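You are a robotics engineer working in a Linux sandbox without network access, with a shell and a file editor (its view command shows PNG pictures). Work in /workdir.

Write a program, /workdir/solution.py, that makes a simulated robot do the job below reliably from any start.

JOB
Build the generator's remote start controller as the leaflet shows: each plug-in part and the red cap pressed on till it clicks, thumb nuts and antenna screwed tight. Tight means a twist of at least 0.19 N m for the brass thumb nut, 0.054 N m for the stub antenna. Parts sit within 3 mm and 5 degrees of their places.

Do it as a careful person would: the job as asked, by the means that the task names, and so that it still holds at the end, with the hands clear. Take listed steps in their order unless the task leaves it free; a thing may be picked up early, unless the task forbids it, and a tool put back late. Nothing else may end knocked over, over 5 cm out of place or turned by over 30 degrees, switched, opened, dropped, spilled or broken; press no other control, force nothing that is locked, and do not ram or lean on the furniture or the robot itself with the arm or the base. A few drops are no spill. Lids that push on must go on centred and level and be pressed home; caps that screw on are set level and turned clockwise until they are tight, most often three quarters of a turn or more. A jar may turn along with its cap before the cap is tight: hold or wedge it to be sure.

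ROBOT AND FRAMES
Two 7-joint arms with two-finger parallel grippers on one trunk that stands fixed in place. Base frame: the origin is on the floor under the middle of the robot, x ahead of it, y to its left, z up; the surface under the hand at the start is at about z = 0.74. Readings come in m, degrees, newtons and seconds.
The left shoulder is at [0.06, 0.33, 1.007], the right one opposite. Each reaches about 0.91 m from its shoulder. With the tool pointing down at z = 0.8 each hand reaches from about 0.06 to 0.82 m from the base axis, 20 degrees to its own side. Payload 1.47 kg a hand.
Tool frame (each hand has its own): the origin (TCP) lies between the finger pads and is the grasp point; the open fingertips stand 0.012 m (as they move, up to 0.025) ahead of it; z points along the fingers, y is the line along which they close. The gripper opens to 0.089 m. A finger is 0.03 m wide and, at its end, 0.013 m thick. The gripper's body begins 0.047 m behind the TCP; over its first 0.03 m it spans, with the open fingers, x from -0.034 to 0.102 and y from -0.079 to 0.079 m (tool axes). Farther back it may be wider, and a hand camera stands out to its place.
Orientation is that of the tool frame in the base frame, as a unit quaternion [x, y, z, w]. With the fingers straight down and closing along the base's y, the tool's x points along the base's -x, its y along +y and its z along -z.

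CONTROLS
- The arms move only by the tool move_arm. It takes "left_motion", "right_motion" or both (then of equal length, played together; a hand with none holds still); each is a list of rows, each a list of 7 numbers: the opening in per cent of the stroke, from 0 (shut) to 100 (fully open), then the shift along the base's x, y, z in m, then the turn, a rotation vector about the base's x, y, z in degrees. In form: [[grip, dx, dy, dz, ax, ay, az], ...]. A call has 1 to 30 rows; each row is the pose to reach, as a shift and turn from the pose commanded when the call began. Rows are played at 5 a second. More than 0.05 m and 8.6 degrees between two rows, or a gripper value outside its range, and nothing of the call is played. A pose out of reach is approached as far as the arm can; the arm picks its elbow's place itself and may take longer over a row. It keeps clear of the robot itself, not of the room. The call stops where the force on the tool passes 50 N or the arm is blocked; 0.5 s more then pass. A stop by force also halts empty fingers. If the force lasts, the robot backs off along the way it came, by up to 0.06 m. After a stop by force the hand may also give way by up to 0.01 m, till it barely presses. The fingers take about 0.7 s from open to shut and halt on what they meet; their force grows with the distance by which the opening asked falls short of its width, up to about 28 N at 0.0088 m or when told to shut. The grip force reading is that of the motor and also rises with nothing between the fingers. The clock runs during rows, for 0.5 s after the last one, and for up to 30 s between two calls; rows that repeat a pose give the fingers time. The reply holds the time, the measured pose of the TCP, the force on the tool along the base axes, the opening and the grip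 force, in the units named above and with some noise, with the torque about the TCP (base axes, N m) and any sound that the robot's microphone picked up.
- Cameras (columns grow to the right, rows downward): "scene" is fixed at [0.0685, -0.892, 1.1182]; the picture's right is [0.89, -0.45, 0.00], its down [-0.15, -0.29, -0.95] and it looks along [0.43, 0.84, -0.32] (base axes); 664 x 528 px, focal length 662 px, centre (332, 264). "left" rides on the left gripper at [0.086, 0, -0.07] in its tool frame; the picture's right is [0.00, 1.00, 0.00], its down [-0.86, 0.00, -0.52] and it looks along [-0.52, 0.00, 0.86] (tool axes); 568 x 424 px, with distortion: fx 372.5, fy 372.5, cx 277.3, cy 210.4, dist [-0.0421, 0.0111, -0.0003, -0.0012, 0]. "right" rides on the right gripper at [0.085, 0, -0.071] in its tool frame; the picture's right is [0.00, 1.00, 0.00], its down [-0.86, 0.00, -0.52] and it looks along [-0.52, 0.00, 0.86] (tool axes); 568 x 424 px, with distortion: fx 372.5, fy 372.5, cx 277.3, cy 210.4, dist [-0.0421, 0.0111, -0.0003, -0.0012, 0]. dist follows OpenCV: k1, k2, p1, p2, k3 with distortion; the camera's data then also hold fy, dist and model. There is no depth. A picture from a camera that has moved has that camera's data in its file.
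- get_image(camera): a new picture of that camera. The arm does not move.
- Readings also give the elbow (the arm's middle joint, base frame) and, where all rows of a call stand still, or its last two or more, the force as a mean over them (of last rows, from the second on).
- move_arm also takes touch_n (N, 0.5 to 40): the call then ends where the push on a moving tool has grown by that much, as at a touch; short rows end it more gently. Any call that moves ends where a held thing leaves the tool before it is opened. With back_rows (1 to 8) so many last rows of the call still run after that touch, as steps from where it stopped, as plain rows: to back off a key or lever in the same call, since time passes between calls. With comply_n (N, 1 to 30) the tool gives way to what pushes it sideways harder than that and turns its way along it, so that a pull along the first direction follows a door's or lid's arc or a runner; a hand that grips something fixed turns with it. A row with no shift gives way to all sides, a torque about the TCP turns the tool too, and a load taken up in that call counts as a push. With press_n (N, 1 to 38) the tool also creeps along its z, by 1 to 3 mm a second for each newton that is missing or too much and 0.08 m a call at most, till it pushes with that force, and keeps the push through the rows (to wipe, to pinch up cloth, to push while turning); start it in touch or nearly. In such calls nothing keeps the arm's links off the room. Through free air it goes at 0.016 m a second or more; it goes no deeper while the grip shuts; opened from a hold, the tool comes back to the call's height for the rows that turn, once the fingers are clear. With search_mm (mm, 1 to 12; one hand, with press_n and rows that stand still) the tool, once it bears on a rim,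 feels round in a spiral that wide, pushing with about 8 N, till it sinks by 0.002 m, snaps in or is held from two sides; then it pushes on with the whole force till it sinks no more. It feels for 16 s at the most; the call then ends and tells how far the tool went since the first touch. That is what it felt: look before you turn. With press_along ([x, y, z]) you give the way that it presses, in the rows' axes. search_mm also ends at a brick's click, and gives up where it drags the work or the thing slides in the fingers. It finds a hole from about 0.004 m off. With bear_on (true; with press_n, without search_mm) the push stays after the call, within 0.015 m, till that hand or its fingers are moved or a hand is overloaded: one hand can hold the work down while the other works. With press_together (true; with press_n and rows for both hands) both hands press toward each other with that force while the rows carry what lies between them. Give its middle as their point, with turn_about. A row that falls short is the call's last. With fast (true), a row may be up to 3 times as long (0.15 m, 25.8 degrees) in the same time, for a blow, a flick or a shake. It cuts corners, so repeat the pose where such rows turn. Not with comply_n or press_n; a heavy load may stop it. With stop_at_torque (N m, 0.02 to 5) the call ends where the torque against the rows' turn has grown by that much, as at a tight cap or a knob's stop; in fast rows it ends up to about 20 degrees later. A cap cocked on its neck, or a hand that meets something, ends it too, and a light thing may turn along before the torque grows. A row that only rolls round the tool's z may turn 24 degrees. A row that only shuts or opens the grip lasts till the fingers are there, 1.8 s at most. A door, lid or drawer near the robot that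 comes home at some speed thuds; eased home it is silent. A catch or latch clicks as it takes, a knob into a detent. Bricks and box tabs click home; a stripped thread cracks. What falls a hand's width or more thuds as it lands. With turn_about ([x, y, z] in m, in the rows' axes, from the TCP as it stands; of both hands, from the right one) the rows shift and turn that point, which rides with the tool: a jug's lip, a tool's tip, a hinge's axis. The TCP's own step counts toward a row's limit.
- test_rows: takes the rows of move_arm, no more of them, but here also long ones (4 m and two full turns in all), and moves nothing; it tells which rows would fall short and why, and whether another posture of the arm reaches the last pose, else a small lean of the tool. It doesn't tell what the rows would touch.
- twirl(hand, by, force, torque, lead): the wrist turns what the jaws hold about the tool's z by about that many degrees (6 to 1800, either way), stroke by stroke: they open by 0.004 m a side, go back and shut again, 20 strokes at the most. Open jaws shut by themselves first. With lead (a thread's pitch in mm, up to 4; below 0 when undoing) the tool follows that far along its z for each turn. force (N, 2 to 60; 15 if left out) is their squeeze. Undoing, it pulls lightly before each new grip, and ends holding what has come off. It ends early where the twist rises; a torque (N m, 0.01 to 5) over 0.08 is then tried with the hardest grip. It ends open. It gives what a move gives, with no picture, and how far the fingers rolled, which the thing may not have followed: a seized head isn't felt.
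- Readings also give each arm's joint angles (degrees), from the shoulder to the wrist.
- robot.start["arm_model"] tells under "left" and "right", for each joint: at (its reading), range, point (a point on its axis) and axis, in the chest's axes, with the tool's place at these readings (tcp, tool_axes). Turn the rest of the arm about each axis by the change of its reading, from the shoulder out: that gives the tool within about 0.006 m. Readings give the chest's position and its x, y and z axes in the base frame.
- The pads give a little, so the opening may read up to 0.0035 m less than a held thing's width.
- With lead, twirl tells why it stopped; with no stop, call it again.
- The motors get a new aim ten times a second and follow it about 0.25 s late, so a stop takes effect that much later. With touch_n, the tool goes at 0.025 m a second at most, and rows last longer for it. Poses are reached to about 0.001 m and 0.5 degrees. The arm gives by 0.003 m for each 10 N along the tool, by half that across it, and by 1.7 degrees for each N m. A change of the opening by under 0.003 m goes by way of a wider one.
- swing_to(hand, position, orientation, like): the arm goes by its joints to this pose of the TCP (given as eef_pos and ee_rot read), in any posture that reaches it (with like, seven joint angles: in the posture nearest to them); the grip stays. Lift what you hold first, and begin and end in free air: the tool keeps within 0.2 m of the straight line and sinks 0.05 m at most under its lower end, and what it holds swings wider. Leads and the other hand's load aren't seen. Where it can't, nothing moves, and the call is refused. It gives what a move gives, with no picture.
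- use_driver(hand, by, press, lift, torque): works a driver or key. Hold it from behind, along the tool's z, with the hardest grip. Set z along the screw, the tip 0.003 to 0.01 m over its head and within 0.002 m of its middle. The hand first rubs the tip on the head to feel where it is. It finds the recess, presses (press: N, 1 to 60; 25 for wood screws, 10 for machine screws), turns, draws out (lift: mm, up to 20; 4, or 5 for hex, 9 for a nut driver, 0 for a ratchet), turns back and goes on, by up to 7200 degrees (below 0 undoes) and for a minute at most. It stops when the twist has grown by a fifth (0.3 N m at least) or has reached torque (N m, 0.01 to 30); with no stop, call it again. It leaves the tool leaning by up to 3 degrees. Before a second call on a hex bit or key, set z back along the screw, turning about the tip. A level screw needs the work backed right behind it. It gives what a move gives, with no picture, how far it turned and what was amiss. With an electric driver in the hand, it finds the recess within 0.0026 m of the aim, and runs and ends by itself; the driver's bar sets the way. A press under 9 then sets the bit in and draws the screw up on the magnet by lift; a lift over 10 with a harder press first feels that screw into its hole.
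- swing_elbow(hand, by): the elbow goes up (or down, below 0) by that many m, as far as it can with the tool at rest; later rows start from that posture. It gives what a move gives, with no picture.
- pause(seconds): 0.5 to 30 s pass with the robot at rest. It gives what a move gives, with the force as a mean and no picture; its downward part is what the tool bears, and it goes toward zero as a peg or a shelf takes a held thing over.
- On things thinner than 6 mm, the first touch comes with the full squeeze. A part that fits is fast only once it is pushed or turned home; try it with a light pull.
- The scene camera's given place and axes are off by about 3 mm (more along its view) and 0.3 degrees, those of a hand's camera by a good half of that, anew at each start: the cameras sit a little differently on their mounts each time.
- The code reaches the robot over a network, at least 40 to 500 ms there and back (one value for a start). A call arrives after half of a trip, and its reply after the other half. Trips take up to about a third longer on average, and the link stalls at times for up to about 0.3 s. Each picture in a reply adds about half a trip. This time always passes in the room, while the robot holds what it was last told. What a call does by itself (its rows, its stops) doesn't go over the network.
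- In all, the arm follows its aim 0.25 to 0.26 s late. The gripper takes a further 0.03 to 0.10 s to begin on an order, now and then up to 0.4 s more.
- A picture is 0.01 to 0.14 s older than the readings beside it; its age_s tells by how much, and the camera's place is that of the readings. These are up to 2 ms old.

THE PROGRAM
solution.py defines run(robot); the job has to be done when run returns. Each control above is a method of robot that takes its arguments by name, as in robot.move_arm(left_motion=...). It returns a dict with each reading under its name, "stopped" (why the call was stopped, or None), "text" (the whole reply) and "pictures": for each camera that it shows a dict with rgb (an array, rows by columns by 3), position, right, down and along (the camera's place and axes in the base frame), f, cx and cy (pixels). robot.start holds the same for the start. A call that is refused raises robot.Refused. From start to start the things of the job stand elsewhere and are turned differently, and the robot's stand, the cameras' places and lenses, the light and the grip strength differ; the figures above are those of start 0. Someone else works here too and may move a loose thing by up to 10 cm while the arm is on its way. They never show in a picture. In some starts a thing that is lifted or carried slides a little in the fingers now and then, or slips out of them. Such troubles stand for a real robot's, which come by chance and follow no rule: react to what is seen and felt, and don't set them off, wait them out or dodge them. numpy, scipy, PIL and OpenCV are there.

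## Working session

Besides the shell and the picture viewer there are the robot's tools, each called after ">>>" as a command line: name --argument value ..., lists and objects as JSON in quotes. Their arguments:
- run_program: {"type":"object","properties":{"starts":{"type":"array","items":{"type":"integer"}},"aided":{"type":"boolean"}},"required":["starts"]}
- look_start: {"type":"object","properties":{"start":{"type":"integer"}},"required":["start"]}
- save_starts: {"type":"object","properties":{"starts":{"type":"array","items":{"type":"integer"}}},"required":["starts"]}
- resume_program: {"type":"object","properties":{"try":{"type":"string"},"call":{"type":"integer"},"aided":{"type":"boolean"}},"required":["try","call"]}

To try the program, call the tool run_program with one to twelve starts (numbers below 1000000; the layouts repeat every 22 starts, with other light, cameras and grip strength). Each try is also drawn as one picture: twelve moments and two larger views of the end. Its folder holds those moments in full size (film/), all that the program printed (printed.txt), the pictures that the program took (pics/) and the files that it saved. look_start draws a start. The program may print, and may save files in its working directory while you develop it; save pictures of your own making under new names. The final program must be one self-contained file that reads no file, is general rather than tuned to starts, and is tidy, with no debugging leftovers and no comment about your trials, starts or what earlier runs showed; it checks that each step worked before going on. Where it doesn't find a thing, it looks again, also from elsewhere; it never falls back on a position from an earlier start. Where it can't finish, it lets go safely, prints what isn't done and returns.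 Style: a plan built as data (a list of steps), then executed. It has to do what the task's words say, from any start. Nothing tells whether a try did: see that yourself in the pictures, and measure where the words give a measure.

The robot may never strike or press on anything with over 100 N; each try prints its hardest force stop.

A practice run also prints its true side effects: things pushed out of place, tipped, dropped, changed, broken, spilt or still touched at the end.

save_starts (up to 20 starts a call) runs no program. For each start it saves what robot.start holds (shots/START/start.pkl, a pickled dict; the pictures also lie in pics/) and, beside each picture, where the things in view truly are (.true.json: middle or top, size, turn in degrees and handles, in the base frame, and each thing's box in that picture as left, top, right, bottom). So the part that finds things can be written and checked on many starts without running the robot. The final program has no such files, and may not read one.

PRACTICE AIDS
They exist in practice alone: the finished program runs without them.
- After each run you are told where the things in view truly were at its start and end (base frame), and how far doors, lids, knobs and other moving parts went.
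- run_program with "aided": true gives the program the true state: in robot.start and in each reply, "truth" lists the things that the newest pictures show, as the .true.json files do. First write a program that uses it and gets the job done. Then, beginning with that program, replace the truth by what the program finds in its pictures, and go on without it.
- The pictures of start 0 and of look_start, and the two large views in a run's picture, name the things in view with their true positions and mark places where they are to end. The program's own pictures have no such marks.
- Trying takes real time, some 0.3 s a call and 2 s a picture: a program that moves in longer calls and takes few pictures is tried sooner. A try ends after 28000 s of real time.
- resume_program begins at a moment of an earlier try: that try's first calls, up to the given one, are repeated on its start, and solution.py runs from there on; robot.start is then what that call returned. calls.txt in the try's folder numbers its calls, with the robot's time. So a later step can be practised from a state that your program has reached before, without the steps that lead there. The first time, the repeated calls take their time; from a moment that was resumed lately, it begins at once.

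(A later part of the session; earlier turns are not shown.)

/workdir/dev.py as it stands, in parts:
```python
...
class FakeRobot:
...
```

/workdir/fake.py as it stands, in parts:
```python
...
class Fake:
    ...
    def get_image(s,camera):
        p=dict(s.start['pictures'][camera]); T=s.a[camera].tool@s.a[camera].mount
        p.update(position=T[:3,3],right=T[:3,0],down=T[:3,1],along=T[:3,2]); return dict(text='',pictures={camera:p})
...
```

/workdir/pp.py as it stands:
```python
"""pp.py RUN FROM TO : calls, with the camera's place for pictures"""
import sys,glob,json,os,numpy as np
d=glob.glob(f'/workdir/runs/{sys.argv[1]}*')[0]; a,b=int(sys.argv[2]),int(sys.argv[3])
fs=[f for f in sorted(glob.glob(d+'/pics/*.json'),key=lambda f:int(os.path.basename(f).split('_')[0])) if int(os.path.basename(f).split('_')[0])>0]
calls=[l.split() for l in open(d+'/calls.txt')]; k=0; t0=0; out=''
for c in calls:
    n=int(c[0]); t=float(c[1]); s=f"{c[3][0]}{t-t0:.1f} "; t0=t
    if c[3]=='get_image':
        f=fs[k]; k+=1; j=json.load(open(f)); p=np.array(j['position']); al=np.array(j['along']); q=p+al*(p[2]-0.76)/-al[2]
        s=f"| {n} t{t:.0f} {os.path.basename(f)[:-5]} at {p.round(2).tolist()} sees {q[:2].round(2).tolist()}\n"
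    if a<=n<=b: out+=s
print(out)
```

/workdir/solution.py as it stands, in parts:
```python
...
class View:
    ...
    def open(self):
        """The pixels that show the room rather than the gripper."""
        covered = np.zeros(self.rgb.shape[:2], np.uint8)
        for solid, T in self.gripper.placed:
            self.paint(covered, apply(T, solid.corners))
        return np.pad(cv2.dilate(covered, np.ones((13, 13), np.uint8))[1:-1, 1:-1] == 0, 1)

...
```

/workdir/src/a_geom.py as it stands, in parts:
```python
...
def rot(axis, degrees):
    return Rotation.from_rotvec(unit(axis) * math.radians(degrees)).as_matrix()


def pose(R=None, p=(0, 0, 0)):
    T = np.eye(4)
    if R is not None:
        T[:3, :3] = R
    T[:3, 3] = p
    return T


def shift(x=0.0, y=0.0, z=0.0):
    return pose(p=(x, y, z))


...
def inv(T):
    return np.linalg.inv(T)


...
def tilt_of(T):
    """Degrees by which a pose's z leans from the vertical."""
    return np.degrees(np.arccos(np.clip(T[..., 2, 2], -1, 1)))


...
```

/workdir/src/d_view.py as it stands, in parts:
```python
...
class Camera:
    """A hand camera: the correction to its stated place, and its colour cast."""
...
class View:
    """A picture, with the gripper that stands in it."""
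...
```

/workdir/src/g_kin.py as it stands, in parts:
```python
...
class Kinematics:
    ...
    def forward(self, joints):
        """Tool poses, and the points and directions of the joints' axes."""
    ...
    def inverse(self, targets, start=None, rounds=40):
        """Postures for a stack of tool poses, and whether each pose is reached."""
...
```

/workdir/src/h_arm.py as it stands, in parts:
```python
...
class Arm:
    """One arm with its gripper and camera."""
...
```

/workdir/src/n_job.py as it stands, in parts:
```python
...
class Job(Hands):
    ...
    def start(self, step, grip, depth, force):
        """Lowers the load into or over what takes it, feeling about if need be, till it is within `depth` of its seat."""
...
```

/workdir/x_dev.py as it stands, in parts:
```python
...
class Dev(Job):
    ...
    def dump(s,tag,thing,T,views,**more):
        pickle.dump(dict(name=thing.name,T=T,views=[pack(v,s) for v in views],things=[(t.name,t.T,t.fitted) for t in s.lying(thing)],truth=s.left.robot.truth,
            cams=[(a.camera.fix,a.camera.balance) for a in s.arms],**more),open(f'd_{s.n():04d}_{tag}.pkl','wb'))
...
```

```bash
cd /workdir; python3 pp.py 033_start193 95 420 | sed -E 's/(m1[01]\.[0-9] m[01]\.[0-9] ){3,}/[strokes] /g' | cut -c1-330; echo ......;  python3 pp.py 033_start193 930 1120 | sed -E 's/(m1[01]\.[0-9] m[01]\.[0-9] ){3,}/[strokes] /g' | cut -c1-330
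```

```text
| 95 t253 117_left at [0.36, 0.05, 1.03] sees [0.47, 0.05]
s7.1 m0.9 | 98 t261 120_left at [0.44, 0.16, 1.03] sees [0.48, 0.06]
s4.8 m1.1 | 101 t267 124_left at [0.35, 0.43, 0.96] sees [0.31, 0.28]
s3.7 m1.1 | 104 t272 127_left at [0.28, 0.12, 0.96] sees [0.31, 0.27]
m4.4 s1.8 | 107 t279 130_left at [0.33, 0.19, 0.89] sees [0.31, 0.27]
m1.3 m1.6 m1.2 m1.9 m4.0 m1.1 | 114 t290 138_left at [0.43, 0.0, 0.91] sees [0.34, -0.0]
m7.0 m1.0 m0.9 m2.7 m1.2 m1.3 s3.5 s2.9 m1.0 | 124 t312 149_right at [0.24, -0.12, 0.99] sees [0.36, 0.01]
s5.9 m0.9 | 127 t319 153_right at [0.22, 0.1, 0.99] sees [0.36, -0.01]
s8.0 s6.3 m1.0 m1.0 | 132 t336 159_left at [0.35, 0.02, 0.89] sees [0.45, 0.01]
m19.5 m1.4 s4.6 m1.2 | 137 t362 165_left at [0.54, 0.02, 0.88] sees [0.47, 0.01]
m1.7 s5.1 m1.0 | 141 t370 169_left at [0.35, 0.0, 1.03] sees [0.46, 0.0]
s7.0 m0.9 | 144 t379 173_left at [0.42, 0.11, 1.03] sees [0.46, 0.01]
s9.0 m0.9 m1.0 | 148 t390 177_left at [0.35, 0.02, 0.89] sees [0.45, 0.01]
m14.5 s1.4 m1.2 | 152 t407 182_left at [0.36, 0.01, 0.86] sees [0.45, 0.0]
m1.3 m0.9 m1.0 m1.3 m1.2 m1.9 m1.4 m4.2 m4.0 m1.0 | 163 t426 193_left at [0.71, 0.55, 0.86] sees [0.63, 0.52]
m5.0 m1.2 m1.3 s4.6 m1.0 | 169 t439 200_left at [0.48, 0.31, 0.89] sees [0.59, 0.31]
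s6.3 m0.9 | 172 t446 203_left at [0.6, 0.42, 0.89] sees [0.6, 0.32]
s9.4 | 174 t456 206_left at [0.61, 0.22, 0.88] sees [0.6, 0.29]
m1.5 m1.0 m1.6 m1.3 m1.9 m4.2 m3.7 m1.0 m1.1 | 184 t474 216_left at [0.32, 0.17, 0.9] sees [0.34, 0.1]
m2.0 m0.9 m0.9 m1.8 m7.4 s0.9 m1.2 m1.4 m1.1 s1.5 m1.2 m1.8 m1.2 m1.1 m1.2 t5.3 m1.4 m12.3 m0.9 [strokes] m9.5 m0.9 [strokes] m7.4 m0.9 m1.2 t5.9 m1.3 m1.9 m1.1 m1.3 t16.3 m1.2 m1.3 m1.4 s1.7 m1.0 | 252 t769 292_left at [0.26, 0.16, 0.93] sees [0.36, 0.07]
s6.1 m0.9 | 255 t776 295_left at [0.27, 0.0, 0.93] sees [0.36, 0.1]
m2.4 s1.6 m1.2 m0.9 m1.1 m1.7 m1.2 m1.1 m1.1 t6.0 m1.3 m1.5 m1.3 m0.9 t5.7 m1.3 m1.4 m1.2 m0.9 t5.7 m1.3 m1.5 m1.2 m0.9 t11.4 m1.1 m1.0 t11.7 m1.2 m0.9 t12.6 m1.2 m1.3 s5.3 m1.0 m0.9 | 292 t870 334_left at [0.38, 0.48, 0.89] sees [0.48, 0.46]
s6.0 m0.9 | 295 t878 338_left at [0.47, 0.35, 0.89] sees [0.49, 0.45]
m6.7 s4.1 m0.9 | 299 t890 342_left at [0.55, 0.53, 0.88] sees [0.51, 0.47]
m1.6 m1.0 m0.9 m1.4 m1.1 m2.0 m3.8 m3.5 m1.2 | 309 t906 352_left at [0.32, -0.18, 0.9] sees [0.34, -0.1]
m1.8 m0.9 m1.0 m1.6 m5.8 s1.0 m1.2 m1.3 m1.1 s1.8 m1.1 m1.0 m1.7 m1.3 m1.3 m1.3 t5.6 m1.4 [strokes] m8.7 m1.0 [strokes] m12.3 m1.2 m11.4 m0.9 m11.5 m0.9 m8.8 m1.0 m7.7 m1.0 [strokes] m1.2 t12.3 m1.1 m1.3 t11.9 m1.1 m1.1 t12.1 m1.1 m1.4 t12.3 m1.2 m1.5 s3.8 s2.8 m1.0 | 380 t1220 429_right at [0.24, -0.12, 0.99] sees [0.36, 0.01]
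s5.8 m1.0 | 383 t1228 432_right at [0.22, 0.1, 0.99] sees [0.36, -0.01]
s5.1 m0.9 | 386 t1234 435_right at [0.02, -0.1, 0.88] sees [0.2, -0.29]
m10.4 s3.1 | 389 t1248 438_right at [0.35, -0.32, 0.83] sees [0.23, -0.32]
m1.5 m0.9 m1.0 m1.3 m1.4 m1.4 m1.2 m1.3 s3.5 m0.9 | 400 t1262 449_right at [-0.0, -0.11, 0.88] sees [0.19, -0.29]
s4.4 | 402 t1267 451_right at [0.23, -0.19, 0.81] sees [0.21, -0.31]
m1.4 m1.0 m0.9 m1.8 m1.2 m1.9 m1.2 m4.8 m0.9 m1.1 | 413 t1284 463_right at [0.34, 0.03, 0.95] sees [0.34, 0.1]
m1.9 m1.0 m0.9 m1.8 m15.7 s1.0 m1.6 
......
m9.1 m1.0 m9.0 m0.9 m9.0 m1.0 m9.7 m1.0 m9.4 m0.9 m9.8 m1.0 m8.9 m1.0 m9.0 m0.9 m9.0 m0.9 m8.8 m0.9 m8.3 m1.1 m1.9 t11.9 m1.2 m1.2 t12.5 m1.2 m1.3 t12.9 m1.1 m1.4 s4.4 s3.5 m1.0 | 965 t2632 1028_left at [0.31, 0.18, 1.03] sees [0.35, -0.03]
s2.6 m0.9 | 968 t2636 1031_left at [0.52, 0.03, 1.03] sees [0.31, -0.01]
s6.3 m0.9 | 971 t2643 1034_left at [0.43, 0.25, 0.9] sees [0.5, 0.16]
s6.0 m1.0 | 974 t2651 1037_left at [0.41, 0.08, 0.9] sees [0.49, 0.15]
m13.3 s5.1 s5.2 | 978 t2675 1042_right at [0.52, 0.12, 0.92] sees [0.47, 0.2]
m1.5 m1.0 m1.0 m1.7 m1.7 m1.9 m2.5 m1.4 s5.1 s5.8 m1.0 | 990 t2700 1054_left at [0.4, 0.08, 1.03] sees [0.51, 0.08]
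s7.1 m1.0 | 993 t2708 1057_left at [0.47, 0.19, 1.03] sees [0.51, 0.08]
s3.7 m0.9 | 996 t2713 1060_left at [0.44, 0.23, 0.9] sees [0.5, 0.14]
s6.0 m1.0 | 999 t2720 1063_left at [0.41, 0.06, 0.9] sees [0.5, 0.13]
m14.0 s5.1 s5.3 | 1003 t2745 1067_right at [0.52, 0.1, 0.92] sees [0.48, 0.18]
m1.5 m1.0 m1.0 m1.7 m1.2 m1.9 m4.3 m1.4 s3.1 m0.9 | 1014 t2763 1078_right at [0.42, -0.07, 1.03] sees [0.53, -0.07]
s7.1 m1.0 | 1017 t2771 1081_right at [0.5, -0.18, 1.03] sees [0.53, -0.08]
s12.6 m1.0 | 1020 t2785 1084_right at [0.42, -0.07, 0.91] sees [0.52, -0.0]
s3.0 m1.0 | 1023 t2789 1087_right at [0.45, 0.09, 0.91] sees [0.52, -0.0]
m15.2 s3.1 | 1026 t2808 1090_right at [0.6, 0.02, 0.89] sees [0.52, -0.0]
m1.5 m0.9 m1.0 m1.6 m1.1 m1.9 m3.4 m3.0 m1.0 | 1036 t2823 1101_right at [0.52, -0.42, 0.84] sees [0.58, -0.32]
m5.0 m1.1 m1.4 s5.6 m1.0 | 1042 t2838 1107_right at [0.48, -0.26, 0.91] sees [0.58, -0.32]
s6.1 m0.9 | 1045 t2845 1110_right at [0.52, -0.42, 0.91] sees [0.58, -0.32]
m8.0 s1.7 | 1048 t2855 1113_right at [0.6, -0.42, 0.89] sees [0.57, -0.35]
m1.4 m1.0 m1.5 m1.2 m1.9 m4.2 m3.7 m1.1 | 1057 t2871 1122_right at [0.26, 0.15, 0.96] sees [0.32, 0.04]
m1.9 m1.0 m1.0 m1.3 m7.8 s0.9 m1.2 m1.4 s4.2 s2.0 m0.9 | 1069 t2895 1134_left at [0.42, 0.42, 0.96] sees [0.56, 0.36]
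s6.0 m1.0 | 1072 t2902 1137_left at [0.48, 0.26, 0.96] sees [0.54, 0.4]
m6.5 s2.7 m0.9 | 1076 t2913 1141_left at [0.61, 0.33, 0.95] sees [0.51, 0.38]
m2.7 m0.9 m1.6 m1.3 m2.0 m5.3 m0.9 m1.1 | 1085 t2929 1150_left at [0.44, -0.15, 0.98] sees [0.37, -0.04]
m1.8 m1.0 m0.9 m1.9 t38.7 m1.2 m1.3 m1.2 m2.1 s2.6 m0.9 | 1097 t2983 1163_left at [0.27, -0.1, 1.04] sees [0.49, -0.06]
s6.1 m1.0 | 1100 t2990 1166_left at [0.38, 0.05, 1.04] sees [0.41, -0.17]
m2.2 s2.6 m0.9 m2.4 m1.1 m1.1 m2.6 t25.0 m1.0 m3.7 t10.8 m0.9 m1.0 t12.0 m1.0 m1.3 t11.1 m0.9 m1.4 s3.4 
```

```bash
cd /workdir; cat > x_peek.py <<'EOF'
import pickle
def run(robot):
    s=robot.start
    print(s['text'][:1500]); print(s['stopped'])
    pickle.dump({k:v for k,v in s.items() if k!='pictures'},open('peek.pkl','wb'))
    for c in ('scene','left','right'): robot.get_image(camera=c)
EOF
cp x_peek.py solution.py; cat src/g_kin.py src/f_terrain.py
```

```text
# ---------------------------------------------------------------- arm kinematics

class Kinematics:
    """One arm's forward and inverse kinematics, for many poses at once (joints in degrees)."""

    def __init__(self, model, chest):
        self.zero = np.array(model['at'], float)
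        self.limits = np.array(model['range'], float)
        self.points = apply(chest, np.array(model['point'], float))
        self.axes = unit(np.array(model['axis'], float)) @ chest[:3, :3].T
        tool_axes = Rotation.from_matrix(np.array(model['tool_axes'], float).T).as_matrix()
        self.tool = chest @ pose(tool_axes, model['tcp'])
        self.shoulder = self.points[0]
        self.cross = np.array([np.cross(np.eye(3), a) for a in self.axes])

    def forward(self, joints):
        """Tool poses, and the points and directions of the joints' axes."""
        angles = np.radians(joints - self.zero)
        T = np.tile(np.eye(4), (len(joints), 1, 1))
        points, axes = np.empty((2, len(joints), 7, 3))
        for i, K in enumerate(self.cross):
            points[:, i] = apply(T, self.points[i])
            axes[:, i] = T[:, :3, :3] @ self.axes[i]
            a = angles[:, i, None, None]
            link = np.tile(np.eye(4), (len(joints), 1, 1))
            link[:, :3, :3] += np.sin(a) * K + (1 - np.cos(a)) * (K @ K)
            link[:, :3, 3] = self.points[i] - link[:, :3, :3] @ self.points[i]
            T = T @ link
        return T @ self.tool, points, axes

    def seeds(self, targets):
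        """Elbow-up postures that point the arm at the targets."""
        wrist = targets[:, :3, 3] - 0.25 * targets[:, :3, 2] - self.shoulder
        joints = np.tile([0.0, 30, 0, 100, 0, 50, 0], (len(targets), 1))
        joints[:, 0] = np.degrees(np.arctan2(wrist[:, 1], wrist[:, 0])) * np.sign(self.axes[0, 2])
        T, _, axes = self.forward(joints)
        sine = np.einsum('ni,ni->n', np.cross(T[:, :3, 1], targets[:, :3, 1]), axes[:, 6])
        cosine = np.einsum('ni,ni->n', T[:, :3, 1], targets[:, :3, 1])
        joints[:, 6] = np.degrees(np.arctan2(sine, cosine))
        return joints

    def inverse(self, targets, start=None, rounds=40):
        """Postures for a stack of tool poses, and whether each pose is reached."""
        joints = self.seeds(targets) if start is None else np.array(np.broadcast_to(start, (len(targets), 7)), float)
        low, high = self.limits[:, 0] + 6, self.limits[:, 1] - 6
        low[[1, 3]] = -45, 36
        weight = np.array([1, 1, 0.5, 1, 1, 1, 1.0])
        for k in range(rounds):
            T, points, axes = self.forward(joints)
            spin = Rotation.from_matrix(targets[:, :3, :3] @ T[:, :3, :3].transpose(0, 2, 1)).as_rotvec()
            error = np.hstack([targets[:, :3, 3] - T[:, :3, 3], 0.25 * spin])
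            J = np.concatenate([np.cross(axes, T[:, None, :3, 3] - points), 0.25 * axes], 2).transpose(0, 2, 1) * weight
            pull = np.zeros_like(joints)
            if start is None and k < rounds - 10:
                pull[:, 2] = 0.5 * np.radians(35 - joints[:, 2])
            error_left = error - np.einsum('nij,nj->ni', J, pull)
            gram = J @ J.transpose(0, 2, 1) + 2e-4 * np.eye(6)
            step = (pull + np.einsum('nji,nj->ni', J, np.linalg.solve(gram, error_left[..., None])[..., 0])) * weight
            step *= np.minimum(1, 0.4 / np.maximum(np.abs(step).max(1, keepdims=True), 1e-9))
            joints += np.degrees(step)
            joints[:, :6] = np.clip(joints[:, :6], low[:6], high[:6])
        if start is None:
            joints[:, 6] = (joints[:, 6] + 180) % 360 - 180
        return joints, (np.linalg.norm(error, axis=1) < 1e-3) & (np.abs(joints[:, 6]) < high[6])


# ---------------------------------------------------------------- what stands on the table

class Thing:
    """A thing of some kind at a pose."""

    def __init__(self, kind, T):
        self.kind, self.name, self.shape, self.T = kind, kind.name, kind.shape, T
        self.fitted = self.sure = False
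        self.stays, self.slides, self.bumps = [], 0, 0
        self.raised = None

    @property
    def centre(self):
        return apply(self.T, self.shape.middle)

    @property
    def laid_out(self):
        """Whether it lies on the free spot where it was last put."""
        return bool(self.stays) and np.linalg.norm(self.centre - self.stays[-1]) < 0.03

    def become(self, kind):
        """Turns out to be of another kind, in the same place."""
        self.__init__(kind, self.T @ shift(*(self.shape.middle - kind.shape.middle)))

    def relief(self):
        """The thing's top over the terrain's grid: its first cell and the heights."""
        if self.raised is None or self.raised[0] is not self.T:
            corners = Terrain.cells(apply(self.T, self.shape.corners))
            first = corners.min(0)
            tops = np.zeros(corners.max(0) - first + 1)
            for solid in self.shape.bulk:
                cells = Terrain.cells(apply(self.T, solid.corners))
                (i0, j0), (i1, j1) = cells.min(0), cells.max(0) + 1
                x, y = Terrain.ORIGIN[0] + MM * np.arange(i0, i1)[:, None], Terrain.ORIGIN[1] + MM * np.arange(j0, j1)
                normals = solid.normals @ self.T[:3, :3].T
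                top, bottom = np.inf, -np.inf
                for n, offset in zip(normals, solid.offsets + normals @ self.T[:3, 3]):
                    z = (offset + 0.3 * MM * np.hypot(n[0], n[1]) - n[0] * x - n[1] * y) / (n[2] if abs(n[2]) > 1e-6 else 1e-6)
                    top, bottom = (np.minimum(top, z), bottom) if n[2] >= -1e-6 else (top, np.maximum(bottom, z))
                part = tops[i0 - first[0]:i1 - first[0], j0 - first[1]:j1 - first[1]]
                np.maximum(part, np.where(top >= bottom, top, 0), out=part)
            self.raised = self.T, first, np.round(tops / Terrain.UNIT).astype(np.int16)
        return self.raised[1:]


class Terrain:
    """The height of the table and the things on it, on a 1 mm grid, widened by several radii."""
    ORIGIN, SIZE, UNIT = np.array([0.0, -0.85]), np.array([1200, 1700]), 0.1 * MM
    RADII = (1, 2, 3, 5, 8, 14, 22)

    def __init__(self, table, things):
        self.table, self.heights = table, np.full(self.SIZE, round(table / self.UNIT), np.int16)
        for thing in things:
            (i, j), tops = thing.relief()
            part = self.heights[i:i + tops.shape[0], j:j + tops.shape[1]]
            np.maximum(part, tops, out=part)

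    def hollow(self, outlines, depth):
        """Sinks holes with some outlines, which lie on one level, where nothing covers them."""
        holes = np.zeros(self.SIZE, np.uint8)
        for outline in outlines:
            cv2.fillConvexPoly(holes, cv2.convexHull(self.cells(outline)[:, ::-1].astype(np.int32)), 1)
        bare = np.abs(self.heights - round(outlines[0][0, 2] / self.UNIT)) < MM / self.UNIT
        self.heights[bare & (cv2.dilate(holes, np.ones((5, 5), np.uint8)) > 0)] -= round(depth / self.UNIT)

    def layers(self):
        heights, layers = self.heights, {0: self.heights}
        for radius in range(1, self.RADII[-1] + 1):
            heights = cv2.dilate(heights, cv2.getStructuringElement(cv2.MORPH_CROSS if radius % 2 else cv2.MORPH_RECT, (3, 3)))
            if radius in self.RADII:
                layers[radius] = heights
        return layers

    @classmethod
    def cells(cls, points):
        return np.clip(((points[..., :2] - cls.ORIGIN) / MM + 0.5).astype(int), 0, cls.SIZE - 1)

    def height(self, points, radius=0):
        cells = self.cells(points)
        return (self.layers[radius] if radius else self.heights)[cells[..., 0], cells[..., 1]] * self.UNIT

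    def room(self, points, steep=1.0, radii=(0, 5, 8, 14, 22)):
        """The clearance of each set of points (sets x points x 3). Room below them counts `steep` times."""
        cells = self.cells(points) @ (self.SIZE[1], 1)
        room = np.full(points.shape[:-2], -np.inf)
        for radius in radii:
            above = (points[..., 2] - self.layers[radius].ravel()[cells] * self.UNIT).min(-1)
            room = np.maximum(room, np.minimum(radius * MM, steep * above))
        return room


class BareFloor(Terrain):
    """The plane z = 0."""
    SIZE = np.array([1, 1])


FLOOR = BareFloor(0.0, [])
```

>>> resume_program --try "033_start187" --call 387 --aided true

```text
start 187: the program ran to its end; ended at 1194 s after 3 calls; force stops 1, the hardest at 50 N; side effects: sc nut2 is still touched; picture: runs/034_start187/film.png
truly, at the start (base frame, m): circuit board middle [0.49, 0.305, 0.755], turned -83.0 degrees; clear cover middle [0.764, -0.003, 0.785], turned -93.0 degrees; cube relay middle [0.636, -0.247, 0.773], turned -180.0 degrees; cube relay middle [0.756, -0.244, 0.76], turned 70.0 degrees; cube relay middle [0.737, -0.304, 0.76], turned -46.0 degrees; cube relay middle [0.48, -0.128, 0.772], turned -102.0 degrees; yellow blade fuse middle [0.424, -0.205, 0.744], turned 108.0 degrees; green blade fuse middle [0.563, -0.186, 0.749], turned 91.0 degrees; red blade fuse middle [0.771, -0.423, 0.744], turned -176.0 degrees; blue blade fuse middle [0.457, -0.468, 0.744], turned -89.0 degrees; green terminal block middle [0.432, -0.485, 0.753], turned -128.0 degrees; orange terminal block middle [0.577, -0.149, 0.765], turned 23.0 degrees; blue wireless module middle [0.429, -0.046, 0.755], turned 2.0 degrees; red timer module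 middle [0.597, -0.45, 0.754], turned 95.0 degrees; stub antenna middle [0.723, 0.383, 0.8], turned -77.0 degrees; red mushroom cap middle [0.767, 0.24, 0.77], turned -115.0 degrees
truly, at the end (base frame, m): circuit board middle [0.545, 0.001, 0.783], turned -90.0 degrees; clear cover middle [0.764, -0.003, 0.785], turned -93.0 degrees; cube relay middle [0.636, -0.247, 0.773], turned -180.0 degrees; cube relay middle [0.756, -0.244, 0.76], turned 70.0 degrees; cube relay middle [0.737, -0.304, 0.76], turned -46.0 degrees; cube relay middle [0.521, -0.324, 0.78], turned -180.0 degrees; yellow blade fuse middle [0.424, -0.205, 0.744], turned 108.0 degrees; green blade fuse middle [0.563, -0.186, 0.749], turned 91.0 degrees; red blade fuse middle [0.771, -0.423, 0.744], turned -176.0 degrees; blue blade fuse middle [0.457, -0.468, 0.744], turned -89.0 degrees; green terminal block middle [0.432, -0.485, 0.753], turned -128.0 degrees; orange terminal block middle [0.577, -0.149, 0.765], turned 23.0 degrees; blue wireless module middle [0.429, -0.046, 0.755], turned 2.0 degrees; red timer module middle [0.597, -0.45, 0.754], turned 95.0 degrees; stub antenna middle [0.723, 0.383, 0.8], turned -77.0 degrees; red mushroom cap middle [0.767, 0.24, 0.77], turned -115.0 degrees
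time_s: 1192.9
left_eef_pos: [0.544, 0.0873, 0.8066]
left_ee_rot: [0.981, -0.045, 0.12, 0.148]
left_contact_force: [-0.1, 0.8, 1.1]
left_torque: [0.06, -0.02, -0.01]
left_finger_gap: 0.0388
left_grasp_force: 0.5
left_joint angles: [-13.7, 24.1, 37.1, 129.7, -8.5, 12.4, 21.3]
left_elbow: [0.2197, 0.3384, 1.2543]
right_eef_pos: [0.3096, -0.5496, 1.0408]
right_ee_rot: [-0.174, 0.985, 0.001, 0.001]
right_contact_force: [-0.4, -0.2, 0.5]
right_torque: [0.01, 0.04, 0.04]
right_finger_gap: 0.0298
right_grasp_force: 0.0
right_joint angles: [-84.5, -35.6, 32.7, 131.0, 18.8, 80.7, 99.8]
right_elbow: [0.0731, -0.1945, 1.2702]
chest position: [0.0002, -0.0, 1.007]
chest axes: [[1.0, -0.0002, 0.0], [0.0002, 1.0, -0.0001], [0.0, 0.0001, 1.0]]
stops so far: 1, the hardest at 50 N
stopped (left hand): the force on the tool passed its limit at 50 N (the readings are from after the stop); the commanded pose is now the measured one
stopped (left hand): the force on the tool passed its limit at 50 N (the readings are from after the stop); the commanded pose is now the measured one
```

```bash
cd /workdir; cp keep/batch2.py solution.py; cat x_dev.py | head -70; grep -m6 'swing_to' runs/030_start176/log.txt | cut -c1-260
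```

```text
# ======================= development harness
import time,json,os,pickle,traceback
cv2.setNumThreads(1)
LOG=open('log.txt','w')
T0=time.time()
def log(*a):
    print(*a,file=LOG,flush=True)
np.set_printoptions(precision=4,suppress=True,linewidth=200)
START=int(os.getcwd().split('start')[-1].split('_')[0]) if 'start' in os.getcwd() else 0
KINDS={k.name:k for k in [BOARD,COVER,RELAY,NUT,CAP,ANTENNA,*FUSES.values(),*BLOCKS.values(),*MODULES.values()]}
class Spy:
    """logs every call"""
    def __init__(s,robot):
        s.robot=robot; s.Refused=robot.Refused; s.start=robot.start; s.n=0; s.truths=[]; s.truth=robot.start.get('truth'); s.pics=[]; s.last=robot.start
    def __getattr__(s,name):
        f=getattr(s.robot,name)
        def g(**kw):
            s.n+=1
            h=kw.get('hand') or kw.get('camera') or ('left' if 'left_motion' in kw else 'right')
            if h=='scene': h='right'
            try: r=f(**kw)
            except s.Refused as e:
                log(s.n,name,'REFUSED',e); raise
            if name!='get_image': s.last=r
            extra=[l for l in r['text'].split('\n') if l.strip() and not l.startswith(('left_','right_','chest','time_s','left j','right j'))]
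            opts={k:(np.round(v,3).tolist() if not isinstance(v,(str,bool)) else v) for k,v in kw.items() if 'motion' not in k and k not in('hand','camera','position','orientation','like')}
            rows=kw.get(h+'_motion')
            if rows: opts['n']=len(rows); opts['to']=[round(rows[-1][0])]+np.round(np.array(rows[-1][1:])*[1e3,1e3,1e3,1,1,1],1).tolist()
            if name=='get_image':
                log(s.n,'pic',h[0])
                s.pics.append((s.n,h,s.last[h+'_finger_gap']))
                if r.get('truth') is not None: s.truth=r['truth']; s.truths.append((s.n,r['truth']))
            else:
                log(s.n,name[:5],h[0],r['time_s'],opts or '','p',(np.array(r[h+'_eef_pos'])*1e3).round(1).tolist(),'F',list(r[h+'_contact_force']),'T',list(r[h+'_torque']),'g',round(r[h+'_finger_gap']*1e3,1),r[h+'_grasp_force'],*[e.replace('the commanded pose now lies on the row\'s line, as far along as the tool got','').replace('the force on the tool changed by as much as was asked','TOUCH') for e in extra])
            return r
        return g
def saved_truth():
    th={}
    for c in ['scene','left','right']:
        for t in json.load(open(f'/workdir/shots/{START%22}/pics/000_{c}.true.json'))['things']: th[(t['name'],tuple(t['centre']))]=t
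    return list(th.values())
def rough_world(st):
    """things from the saved truth, upright guesses"""
    for t in saved_truth():
        k=KINDS[t['name']]
        R=rot(Z,t['yaw'])@rot(Y,t['tilt'])
        st.things.append(Thing(k,pose(R,t['centre'])@shift(*-k.shape.middle)))
    cover=[t for t in st.things if t.kind is COVER][0]
    c=cover.centre
    base=Thing(BASE,pose(rot(Z,-90),(c[0]-0.235,c[1],0.74)))
    st.things+=[base,Thing(LEAFLET,pose(rot(Z,-90),(c[0]+0.10,c[1],0.74))),Thing(TRAY,base.T@shift(0.32,0.01))]
    return base
BYNAME={k.name:k for k in [BASE,TRAY,PEG_BOARD,LEAFLET,BOARD,COVER,*PARTS]}
def mm(T): return (step_between(np.eye(4),T)*np.r_[[1000]*3,[57.3]*3]).round(2).tolist()
def save(S,spy,tag):
    st=dict(n=spy.n,table=S.table,things=[(t.name,t.T,t.fitted) for t in S.things],start=spy.first,
            arms=[(a.camera.fix,a.camera.balance,a.camera.room,a.mount,a.opening,S.things.index(a.load) if a.load else None,a.hold) for a in S.arms])
    pickle.dump(st,open(f'/workdir/states/{START}_{tag}.pkl','wb')); log('SAVED',tag,'call',spy.n)
def restore(robot,tag,cls):
    st=pickle.load(open(f'/workdir/states/{START}_{tag}.pkl','rb'))
    spy=Spy(robot); now=spy.start; spy.start=spy.first=st['start']; S=cls(spy); spy.n=st['n']
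    S.table=st['table']; S.things=[]
    for n,T,f in st['things']: S.things.append(Thing(BYNAME[n],T)); S.things[-1].fitted=S.things[-1].sure=f
    r=robot.pause(seconds=0.5); spy.n+=1; spy.last=r
    for a,(fix,bal,room,mount,op,load,hold) in zip(S.arms,st['arms']):
        a.camera.fix,a.camera.balance,a.camera.room,a.mount,a.opening,a.hold=fix,bal,room,mount,op,hold
        a.camera.materials=material_densities(bal); a.load=None if load is None else S.things[load]; a.read(r)
    return spy,S
def known_world(robot,cls):
356 swing_to REFUSED it found no way there; nothing moved
```

View /workdir/runs/034_start187/film.png

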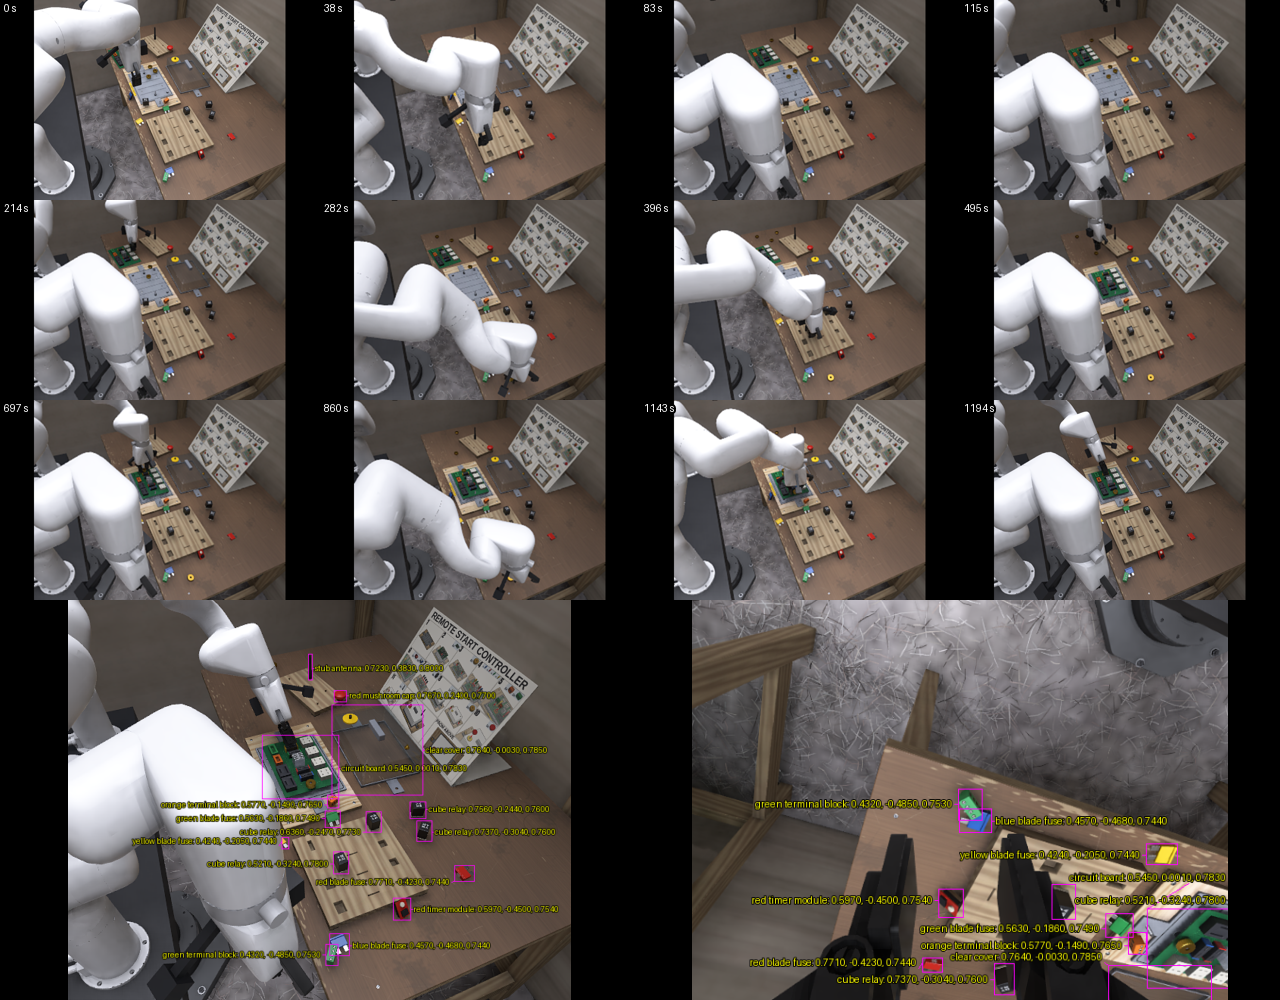

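```bash
cd /workdir; cat > t1.py <<'EOF'
from dev import *
r=FakeRobot(); r.start=pickle.load(open('shots/11/start.pkl','rb')); a=Arm(r,'left'); K=a.kinematics
print(K.limits)
rest=pose(rot(Z,-20)@rot(Y,180),(0.31,0.55,1.04)); q0=K.inverse(rest[None])[0][0]; print('park',q0)
qs=np.array([-13.7, 24.1, 37.1, 129.7, -8.5, 12.4, 21.3]); print(K.forward(qs[None])[0][0])
p=json.load(open('runs/033_start187/pics/447_left.json')); p['rgb']=np.zeros((4,4,3)); T=View(p,Camera()).stated@inv(a.mount); print(T, 180-tilt_of(T))
q1,ok=K.inverse((shift(z=-0.04)@T)[None]); q1,ok=K.inverse(T[None],q1[0],rounds=15); print(q1,ok)
qq=np.linspace(q0,q1[0],11); TT=K.forward(qq)[0]
for q,t in zip(qq,TT): print(q.round(1),t[:3,3])
print((qs-q0)/(q1[0]-q0))
EOF
python3 t1.py; cat src/j_grips.py
```

```text
[[-175.  175.]
 [-116.  118.]
 [-175.  175.]
 [  -3.  181.]
 [-175.  175.]
 [ -95.  178.]
 [-175.  175.]]
park [-87.023 -36.493  34.53  130.896  19.955  81.032  98.656]
[[ 0.967 -0.124  0.222  0.544]
 [-0.053 -0.952 -0.302  0.087]
 [ 0.249  0.28  -0.927  0.807]
 [ 0.     0.     0.     1.   ]]
[[ 0.222 -0.955  0.199  0.416]
 [-0.715 -0.298 -0.633 -0.182]
 [ 0.663 -0.002 -0.748  0.807]
 [ 0.     0.     0.     1.   ]] 41.563849884261856
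[[ 19.107  37.872  37.563 123.775  11.57  -13.633 -42.134]] [ True]
[-87.  -36.5  34.5 130.9  20.   81.   98.7] [0.31 0.55 1.04]
[-76.4 -29.1  34.8 130.2  19.1  71.6  84.6] [0.374 0.536 1.025]
[-65.8 -21.6  35.1 129.5  18.3  62.1  70.5] [0.44  0.503 1.008]
[-55.2 -14.2  35.4 128.8  17.4  52.6  56.4] [0.5   0.45  0.988]
[-44.6  -6.7  35.7 128.   16.6  43.2  42.3] [0.55  0.378 0.966]
[-34.    0.7  36.  127.3  15.8  33.7  28.3] [0.584 0.29  0.942]
[-23.3   8.1  36.4 126.6  14.9  24.2  14.2] [0.597 0.193 0.917]
[-12.7  15.6  36.7 125.9  14.1  14.8   0.1] [0.587 0.09  0.891]
[ -2.1  23.   37.  125.2  13.2   5.3 -14. ] [ 0.553 -0.011  0.864]
[  8.5  30.4  37.3 124.5  12.4  -4.2 -28.1] [ 0.495 -0.104  0.835]
[ 19.1  37.9  37.6 123.8  11.6 -13.6 -42.1] [ 0.416 -0.182  0.807]
[0.691 0.815 0.847 0.168 3.393 0.725 0.549]

# ---------------------------------------------------------------- ways to hold things

PAD_HALF, PAD_LENGTH = 15 * MM, 36 * MM
STEEPEST = 63
FIRM, SAFE = 0.45, 1.6
FINE = (1, 2, 3, 5)


def tool_axes(closing, lean):
    """The tool's orientation with the fingers closing along a level line, leaning about it from straight down."""
    return rot(closing, lean) @ np.array([np.cross(closing, -Z), closing, -Z]).T


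def square_ways(thing, most_lean=180):
    """Pairs of the thing's pose and a tool orientation in that frame at which the pads lie flat on it."""
    kind, T = thing.kind, thing.T
    if not kind.round:
        leans = [lean for lean in range(-180, 180, 5) if abs(lean) <= most_lean]
        return [(T, tool_axes(heading(yaw), lean)) for yaw in range(0, 360, 90) for lean in leans]
    T = T @ turn(Z, math.degrees(math.atan2(T[2, 1], T[2, 0])))
    leans = [lean for lean in range(-180, 180, 10) if abs(lean) <= most_lean]
    return [(twin, tool_axes(side * Y, lean)) for twin in T @ kind.symmetries[:12] for side in SIDES for lean in leans]


def rough_ways(thing):
    """The same for pinching it from any side, just to get it out of where it lies."""
    level = thing.T[:2, np.argmin(np.abs(thing.T[2, :3]))]
    yaws = math.degrees(math.atan2(level[1], level[0])) + np.arange(0, 360, 10)
    return [(thing.T, thing.T[:3, :3].T @ tool_axes(heading(yaw), lean)) for yaw in yaws for lean in range(-45, 46, 15)]


@functools.cache
def finger_sweep(width_mm, slack_mm):
    """Points on the fingers as they close from `slack_mm` beside a thing onto it; the first eight are their tips' corners."""
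    inner, outer = width_mm / 2 + 0.5, width_mm / 2 + slack_mm + 12.5
    points = [(x, y, 0) for x in (-15, 15) for y in (inner, outer)]
    points += [(x, y, 0) for x in np.linspace(-10, 10, 5) for y in (inner, (inner + outer) / 2, outer)]
    points += [(x, y, -z) for x in (-15, 15) for y in (inner, outer) for z in (4, 8, 13, 19, 26, 33)]
    points += [(x, y, -z) for x in (-15, 15) for y in np.linspace(inner, outer, 4)[1:3] for z in (0, 8, 19)]
    return np.array([(x, side * y, z) for x, y, z in points for side in SIDES]) * MM + fingertip(width_mm * MM) * Z


def hold_on(points, tips):
    """How well a pad covers the points that it presses on, for each place of its tip."""
    x, _, z = np.moveaxis(points[::1 + len(points) // 50] - tips[:, None], 2, 0)
    inside = np.minimum(PAD_HALF - np.abs(x), np.minimum(-z, z + PAD_LENGTH))
    return np.minimum(inside.max(1) / (8 * MM), 1) + np.minimum(np.mean(inside > 0, 1), 0.7) * np.clip(inside.max(1) / (2 * MM) - 1, 0, 1)


def grips_on(kind, ways, terrain):
    """Grips that reach down on a thing as far as the terrain lets them, or less far."""
    asides = np.array([0] if kind.large else [-9, -4.5, 0, 4.5, 9] if kind.round else range(-18, 19, 3)) * MM
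    backs = np.array([0, 1.5, 3, 5, 7, 9, 11, 14, 18]) * MM
    rows = []
    for way, (T, R) in enumerate(ways):
        up, local = T[2, :3] @ R, kind.handle_points @ R
        low, high = local[:, 1].min(), local[:, 1].max()
        width = round((high - low) / MM)
        if -up[2] < math.cos(math.radians(STEEPEST)) or abs(up[1]) > 0.7 or width > 75:
            continue
        sides = [local[np.abs(local[:, 1] - y) < MM] for y in (low, high)]
        middle = (sides[0].mean(0) + sides[1].mean(0)) / 2
        down, ahead = unit(-up * (1, 0, 1)), fingertip(width * MM) * Z
        tips = [middle[0], (low + high) / 2, middle[2]] + asides[:, None] * np.cross(Y, down)
        fingers = (finger_sweep(width, 1.5) + (tips - ahead)[:, None]) @ R.T
        placed = apply(T, fingers)
        drops = np.minimum((placed[..., 2] - terrain.height(placed, 1)).min(1) - 0.8 * MM,
                           (fingers[..., 2].min(1) - kind.floor) / max(T[2, 2], 0.01))
        tips = (tips[:, None] + (drops[:, None] - backs)[..., None] * down).reshape(-1, 3)
        holds = np.minimum(*(hold_on(side, tips) for side in sides))
        skew = np.linalg.norm((sides[0].mean(0) - sides[1].mean(0))[::2]) / (high - low)
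        cornered = not kind.round and np.abs(R[:, 1]).max() < 0.99
        firmness = holds - skew - np.abs(tips[:, 0] - middle[0]) / (60 * MM) - kind.large * width / 120 - 0.6 * cornered
        rows += [(T, pose(R, R @ (tips[k] - ahead)), width, firmness[k], way) for k in np.flatnonzero(holds > 0.18)]
    if not rows:
        return None
    return SimpleNamespace(**dict(zip(('starts', 'poses', 'widths', 'firmness', 'ways'), map(np.array, zip(*rows)))))


def rate_tools(arm, terrain, tools, widths, ways, slack_mm, tilt_cost):
    """How good each pose of the tool is, by tilt, room, reach and earlier failures (minus infinity: not possible)."""
    merit = -tilt_cost * (1 - tilt_of(tools) / 180) * 2
    room = np.where(tilt_of(tools) > 180 - STEEPEST, 5 * MM, 0)
    for stage, width in itertools.product(range(3), np.unique(widths)):
        chosen = np.flatnonzero((widths == width) & (room > 0.9 * MM))
        if len(chosen) and stage < 2:
            points = finger_sweep(width, slack_mm)[:None if stage else 8]
            room[chosen] = terrain.room(apply(tools[chosen], points), 3, FINE)
        elif len(chosen):
            room[chosen] = np.minimum(room[chosen], terrain.room(apply(tools[chosen], palm_outline(width)), 1, (3, 8)) * 0.63)
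    merit = np.where(room > 0.9 * MM, merit + np.sqrt(np.maximum(room, 0) / (5 * MM)), -np.inf)
    chosen = np.flatnonzero(np.isfinite(merit))
    if arm and len(chosen):
        chosen = chosen[np.argsort(-np.linalg.norm(apply(tools[chosen], -0.2 * Z) - arm.kinematics.shoulder, axis=1))]
        _, farthest, way = np.unique(ways[chosen], return_index=True, return_inverse=True)
        merit[chosen] += arm.ease(terrain, tools[chosen[farthest]])[way]
        for tool in arm.tried:
            merit -= 0.4 * ((distance(tools, tool) < 15 * MM) & (angle_between(tools, tool) < 13))
    return merit


def rate_taking(arm, terrain, grips, chosen):
    """The merits of the chosen grips where the thing lies, firmness included."""
    tools = grips.starts[chosen] @ grips.poses[chosen]
    firmness = grips.firmness[chosen] - np.maximum(0.7 - grips.firmness[chosen], 0)
    return firmness + rate_tools(arm, terrain, tools, grips.widths[chosen], grips.ways[chosen], 1.5, 0.5)


def rate_at(arm, terrain, grips, chosen, places, tilt_cost):
    """The merits of the chosen grips with the thing at each of some places (grips x places)."""
    g, p = (index.ravel() for index in np.meshgrid(chosen, np.arange(len(places)), indexing='ij'))
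    ways = grips.ways[g] * len(places) + p
    return rate_tools(arm, terrain, places[p] @ grips.poses[g], grips.widths[g], ways, 2, tilt_cost).reshape(len(chosen), len(places))


def best_of(grips, chosen, merits, count):
    """The places in `chosen` of the best grips, two of each way at the most."""
    order, taken = np.argsort(-merits)[:np.isfinite(merits).sum()], collections.Counter()
    kept = []
    for k in order:
        taken[grips.ways[chosen[k]]] += 1
        if taken[grips.ways[chosen[k]]] <= 2 and len(kept) < count:
            kept.append(k)
    return np.array(kept, int)


def planned_grip(arm, terrain, grips, k, goal, merit):
    """A grip to carry out, with the fingers as far open as the room beside the thing allows."""
    tool, width = grips.starts[k] @ grips.poses[k], grips.widths[k]
    rooms = {slack: terrain.room(apply(tool, finger_sweep(width, slack)), 20, FINE) for slack in (6, 4.5, 3, 2.2, 1.5)}
    slack = max(rooms, key=lambda slack: min(slack * MM, 1.3 * rooms[slack]))
    return SimpleNamespace(arm=arm, start=grips.starts[k], pose=grips.poses[k], width=width * MM, slack=slack * MM,
                           goal=goal, merit=merit, firmness=grips.firmness[k])


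def safety(grip):
    """How safe a grip is, by its firmness and the room for the fingers (2 at best)."""
    return min(grip.firmness, 1) + min(grip.slack / (2.2 * MM), 1) if grip else -1


def direct_grip(arms, terrain, thing, goals, most_lean):
    """The best grip for taking a thing from where it lies to one of the goals, or None."""
    grips, options = grips_on(thing.kind, square_ways(thing, most_lean), terrain), []
    for arm in arms if grips else ():
        taking = rate_taking(arm, terrain, grips, slice(None))
        if thing.kind is ANTENNA:
            taking[np.linalg.norm(grips.poses[:, :2, 3], axis=1) > MM] = -np.inf
        chosen = np.argsort(-taking)[:min(np.isfinite(taking).sum(), 6000 // len(goals))]
        if len(chosen):
            merits = taking[chosen, None] + rate_at(arm, terrain, grips, chosen, goals, 1.5)
            k, goal = np.unravel_index(merits.argmax(), merits.shape)
            if np.isfinite(merits.max()):
                options.append(planned_grip(arm, terrain, grips, chosen[k], goals[goal], merits.max()))
    return max(options, key=lambda grip: grip.merit, default=None)


def laid_down(kind, T):
    """A thing in T's orientation, lying on the plane z = 0 with its middle over the origin."""
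    T = pose(T[:3, :3])
    return shift(*-apply(T, kind.shape.middle)[:2], -apply(T, kind.shape.corners)[:, 2].min()) @ T


def stage_at(kind, rest):
    """A way to leave a part lying, with the grips that take it from there."""
    T, upright = laid_down(kind, rest), tilt_of(rest) < 1
    grips = grips_on(kind, square_ways(Thing(kind, T), 0 if upright else 60), FLOOR)
    if not grips:
        return SimpleNamespace(T=T, upright=upright, grips=None)
    tools = SimpleNamespace(poses=grips.starts @ grips.poses, widths=grips.widths, ways=grips.ways)
    return SimpleNamespace(T=T, upright=upright, grips=grips, tools=tools, taking=rate_taking(None, FLOOR, grips, slice(None)))


@functools.cache
def stages_of(kind):
    """The ways to leave a kind of part: upright if it stands so, and on its sides."""
    sides = [turn(Y, kind.side_tilt)] if kind.side_tilt else [rest for rest in kind.rests if 70 < tilt_of(rest) < 110]
    return [stage_at(kind, rest) for rest in [np.eye(4)] * kind.stands + sides]


def ways_on(arms, terrain, kind, stage, goals, most_lean):
    """How to go on from a stage: (arm, grips, their worth) for taking the part to a goal, or for standing it up."""
    grips, options = stage.grips, []
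    leans, usable = 180 - tilt_of(grips.poses), np.isfinite(stage.taking) & (grips.firmness > FIRM)
    for arm in arms:
        chosen = np.flatnonzero(usable & (leans < most_lean + 1))
        if len(goals) and len(chosen):
            chosen = chosen[best_of(grips, chosen, stage.taking[chosen], 24) if len(goals) > 2 else slice(None)]
            options.append((arm, chosen, grips.firmness[chosen] + rate_at(arm, terrain, grips, chosen, goals, 1.5).max(1) + 1))
        if kind.stands and not stage.upright:
            chosen = np.flatnonzero(usable)
            options.append((arm, chosen, grips.firmness[chosen] - 0.02 * np.abs(leans[chosen] - 40) - 1.5))
    best = [best_of(grips, chosen, worth + stage.taking[chosen] - grips.firmness[chosen], 10) for _, chosen, worth in options]
    return [(arm, chosen[k], worth[k]) for (arm, chosen, worth), k in zip(options, best) if len(k)]


def staging_grip(arms, terrain, thing, spots, goals, most_lean, rough=False, gap=0.0):
    """The best grip for laying a part on one of the free spots so that it is better to take from there, or None.

    A rough grip lays it down as it lay; with a gap it is let go that far above the spot."""
    kind, options = thing.kind, []
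    grips = grips_on(kind, rough_ways(thing) if rough else square_ways(thing), terrain)
    if not grips:
        return None
    takings = {arm: rate_taking(arm, terrain, grips, slice(None)) for arm in arms}
    yaws = np.array([turn(Z, yaw) for yaw in range(0, 360, 20)])
    standing = kind.stands and tilt_of(thing.T) < 20
    for stage in [stage_at(kind, thing.T)] if rough else stages_of(kind)[:1 if standing else None]:
        onward = ways_on(arms, terrain, kind, stage, goals, most_lean) if stage.grips else []

        @functools.cache
        def prospects(spot):
            worths = [np.full(len(yaws), 3.0 if stage.upright and not standing else -2.0)]
            for next_arm, chosen, worth in onward:
                worths.append((worth[:, None] + rate_at(next_arm, terrain, stage.tools, chosen, shift(*spot) @ yaws, 0.5)).max(0))
            return np.max(worths, 0)

        for (arm, taking), twin in itertools.product(takings.items(), kind.symmetries[:1 if rough else None:12 if kind.round else 1]):
            usable, laid = np.flatnonzero(np.isfinite(taking)), shift(z=gap) @ stage.T @ twin
            first = usable[best_of(grips, usable, taking[usable] + rate_at(None, FLOOR, grips, usable, laid[None], 0.5)[:, 0], 10)]
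            for spot, worth in spots[arm] if len(first) else ():
                places = shift(*spot) @ yaws @ laid
                merits = taking[first, None] + rate_at(arm, terrain, grips, first, places, 0.5)
                if np.isfinite(merits.max()):
                    merits += prospects(tuple(spot)) + worth - len(thing.stays) * (not stage.upright)
                    k, place = np.unravel_index(merits.argmax(), merits.shape)
                    options.append(planned_grip(arm, terrain, grips, first[k], places[place], merits.max()))
    return max(options, key=lambda grip: grip.merit, default=None)


def sliding_grip(arms, terrain, thing, on_table):
    """The best pinch for sliding a part a little along the table to where it can be gripped firmly, or None."""
    stage, pinches = stage_at(thing.kind, thing.T), grips_on(thing.kind, rough_ways(thing), terrain)
    if not (stage.grips and pinches):
        return None
    here, offsets = shift(*thing.centre[:2], terrain.table), np.arange(-30, 31, 6) * MM
    steps = np.array([(x, y, 0, 0, 0, math.radians(yaw)) for x in offsets for y in offsets for yaw in (0, -25, 25, -50, 50)])
    paths = np.stack([nudge(here, share * steps) for share in (0.25, 0.5, 0.75, 1)], 1)
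    outlines = apply((paths @ stage.T).reshape(-1, 4, 4), thing.shape.outside[::3]).reshape(len(steps), -1, 3)
    clear = (terrain.height(outlines).max(1) < terrain.table + 0.5 * MM) & on_table(paths[:, -1, :3, 3], 0.02)
    firm = np.flatnonzero((stage.grips.firmness > 0.7) & (np.round(tilt_of(stage.grips.poses)) % 15 == 0))
    firm = firm[best_of(stage.grips, firm, stage.taking[firm], 30)]
    if not (clear.any() and len(firm)):
        return None
    paths, steps, options = paths[clear], steps[clear], []
    worths = np.max([stage.grips.firmness[firm, None] + rate_at(arm, terrain, stage.tools, firm, paths[:, -1], 0.5) for arm in arms], (0, 1))
    worths -= np.linalg.norm(steps[:, :2], axis=1) / 0.06 + np.abs(steps[:, 5]) / 2
    for arm in arms:
        taking = rate_taking(arm, terrain, pinches, slice(None))
        first = best_of(pinches, np.arange(len(taking)), taking, 12)
        for k in np.argsort(-worths)[:min(np.isfinite(worths).sum(), 20) if len(first) else 0]:
            places = shift(z=MM) @ paths[k] @ inv(here) @ thing.T
            merits = taking[first] + rate_at(arm, terrain, pinches, first, places, 0.5).min(1) + worths[k]
            if np.isfinite(merits.max()):
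                options.append(planned_grip(arm, terrain, pinches, first[merits.argmax()], places[-1], merits.max()))
    return max(options, key=lambda grip: grip.merit, default=None)
```

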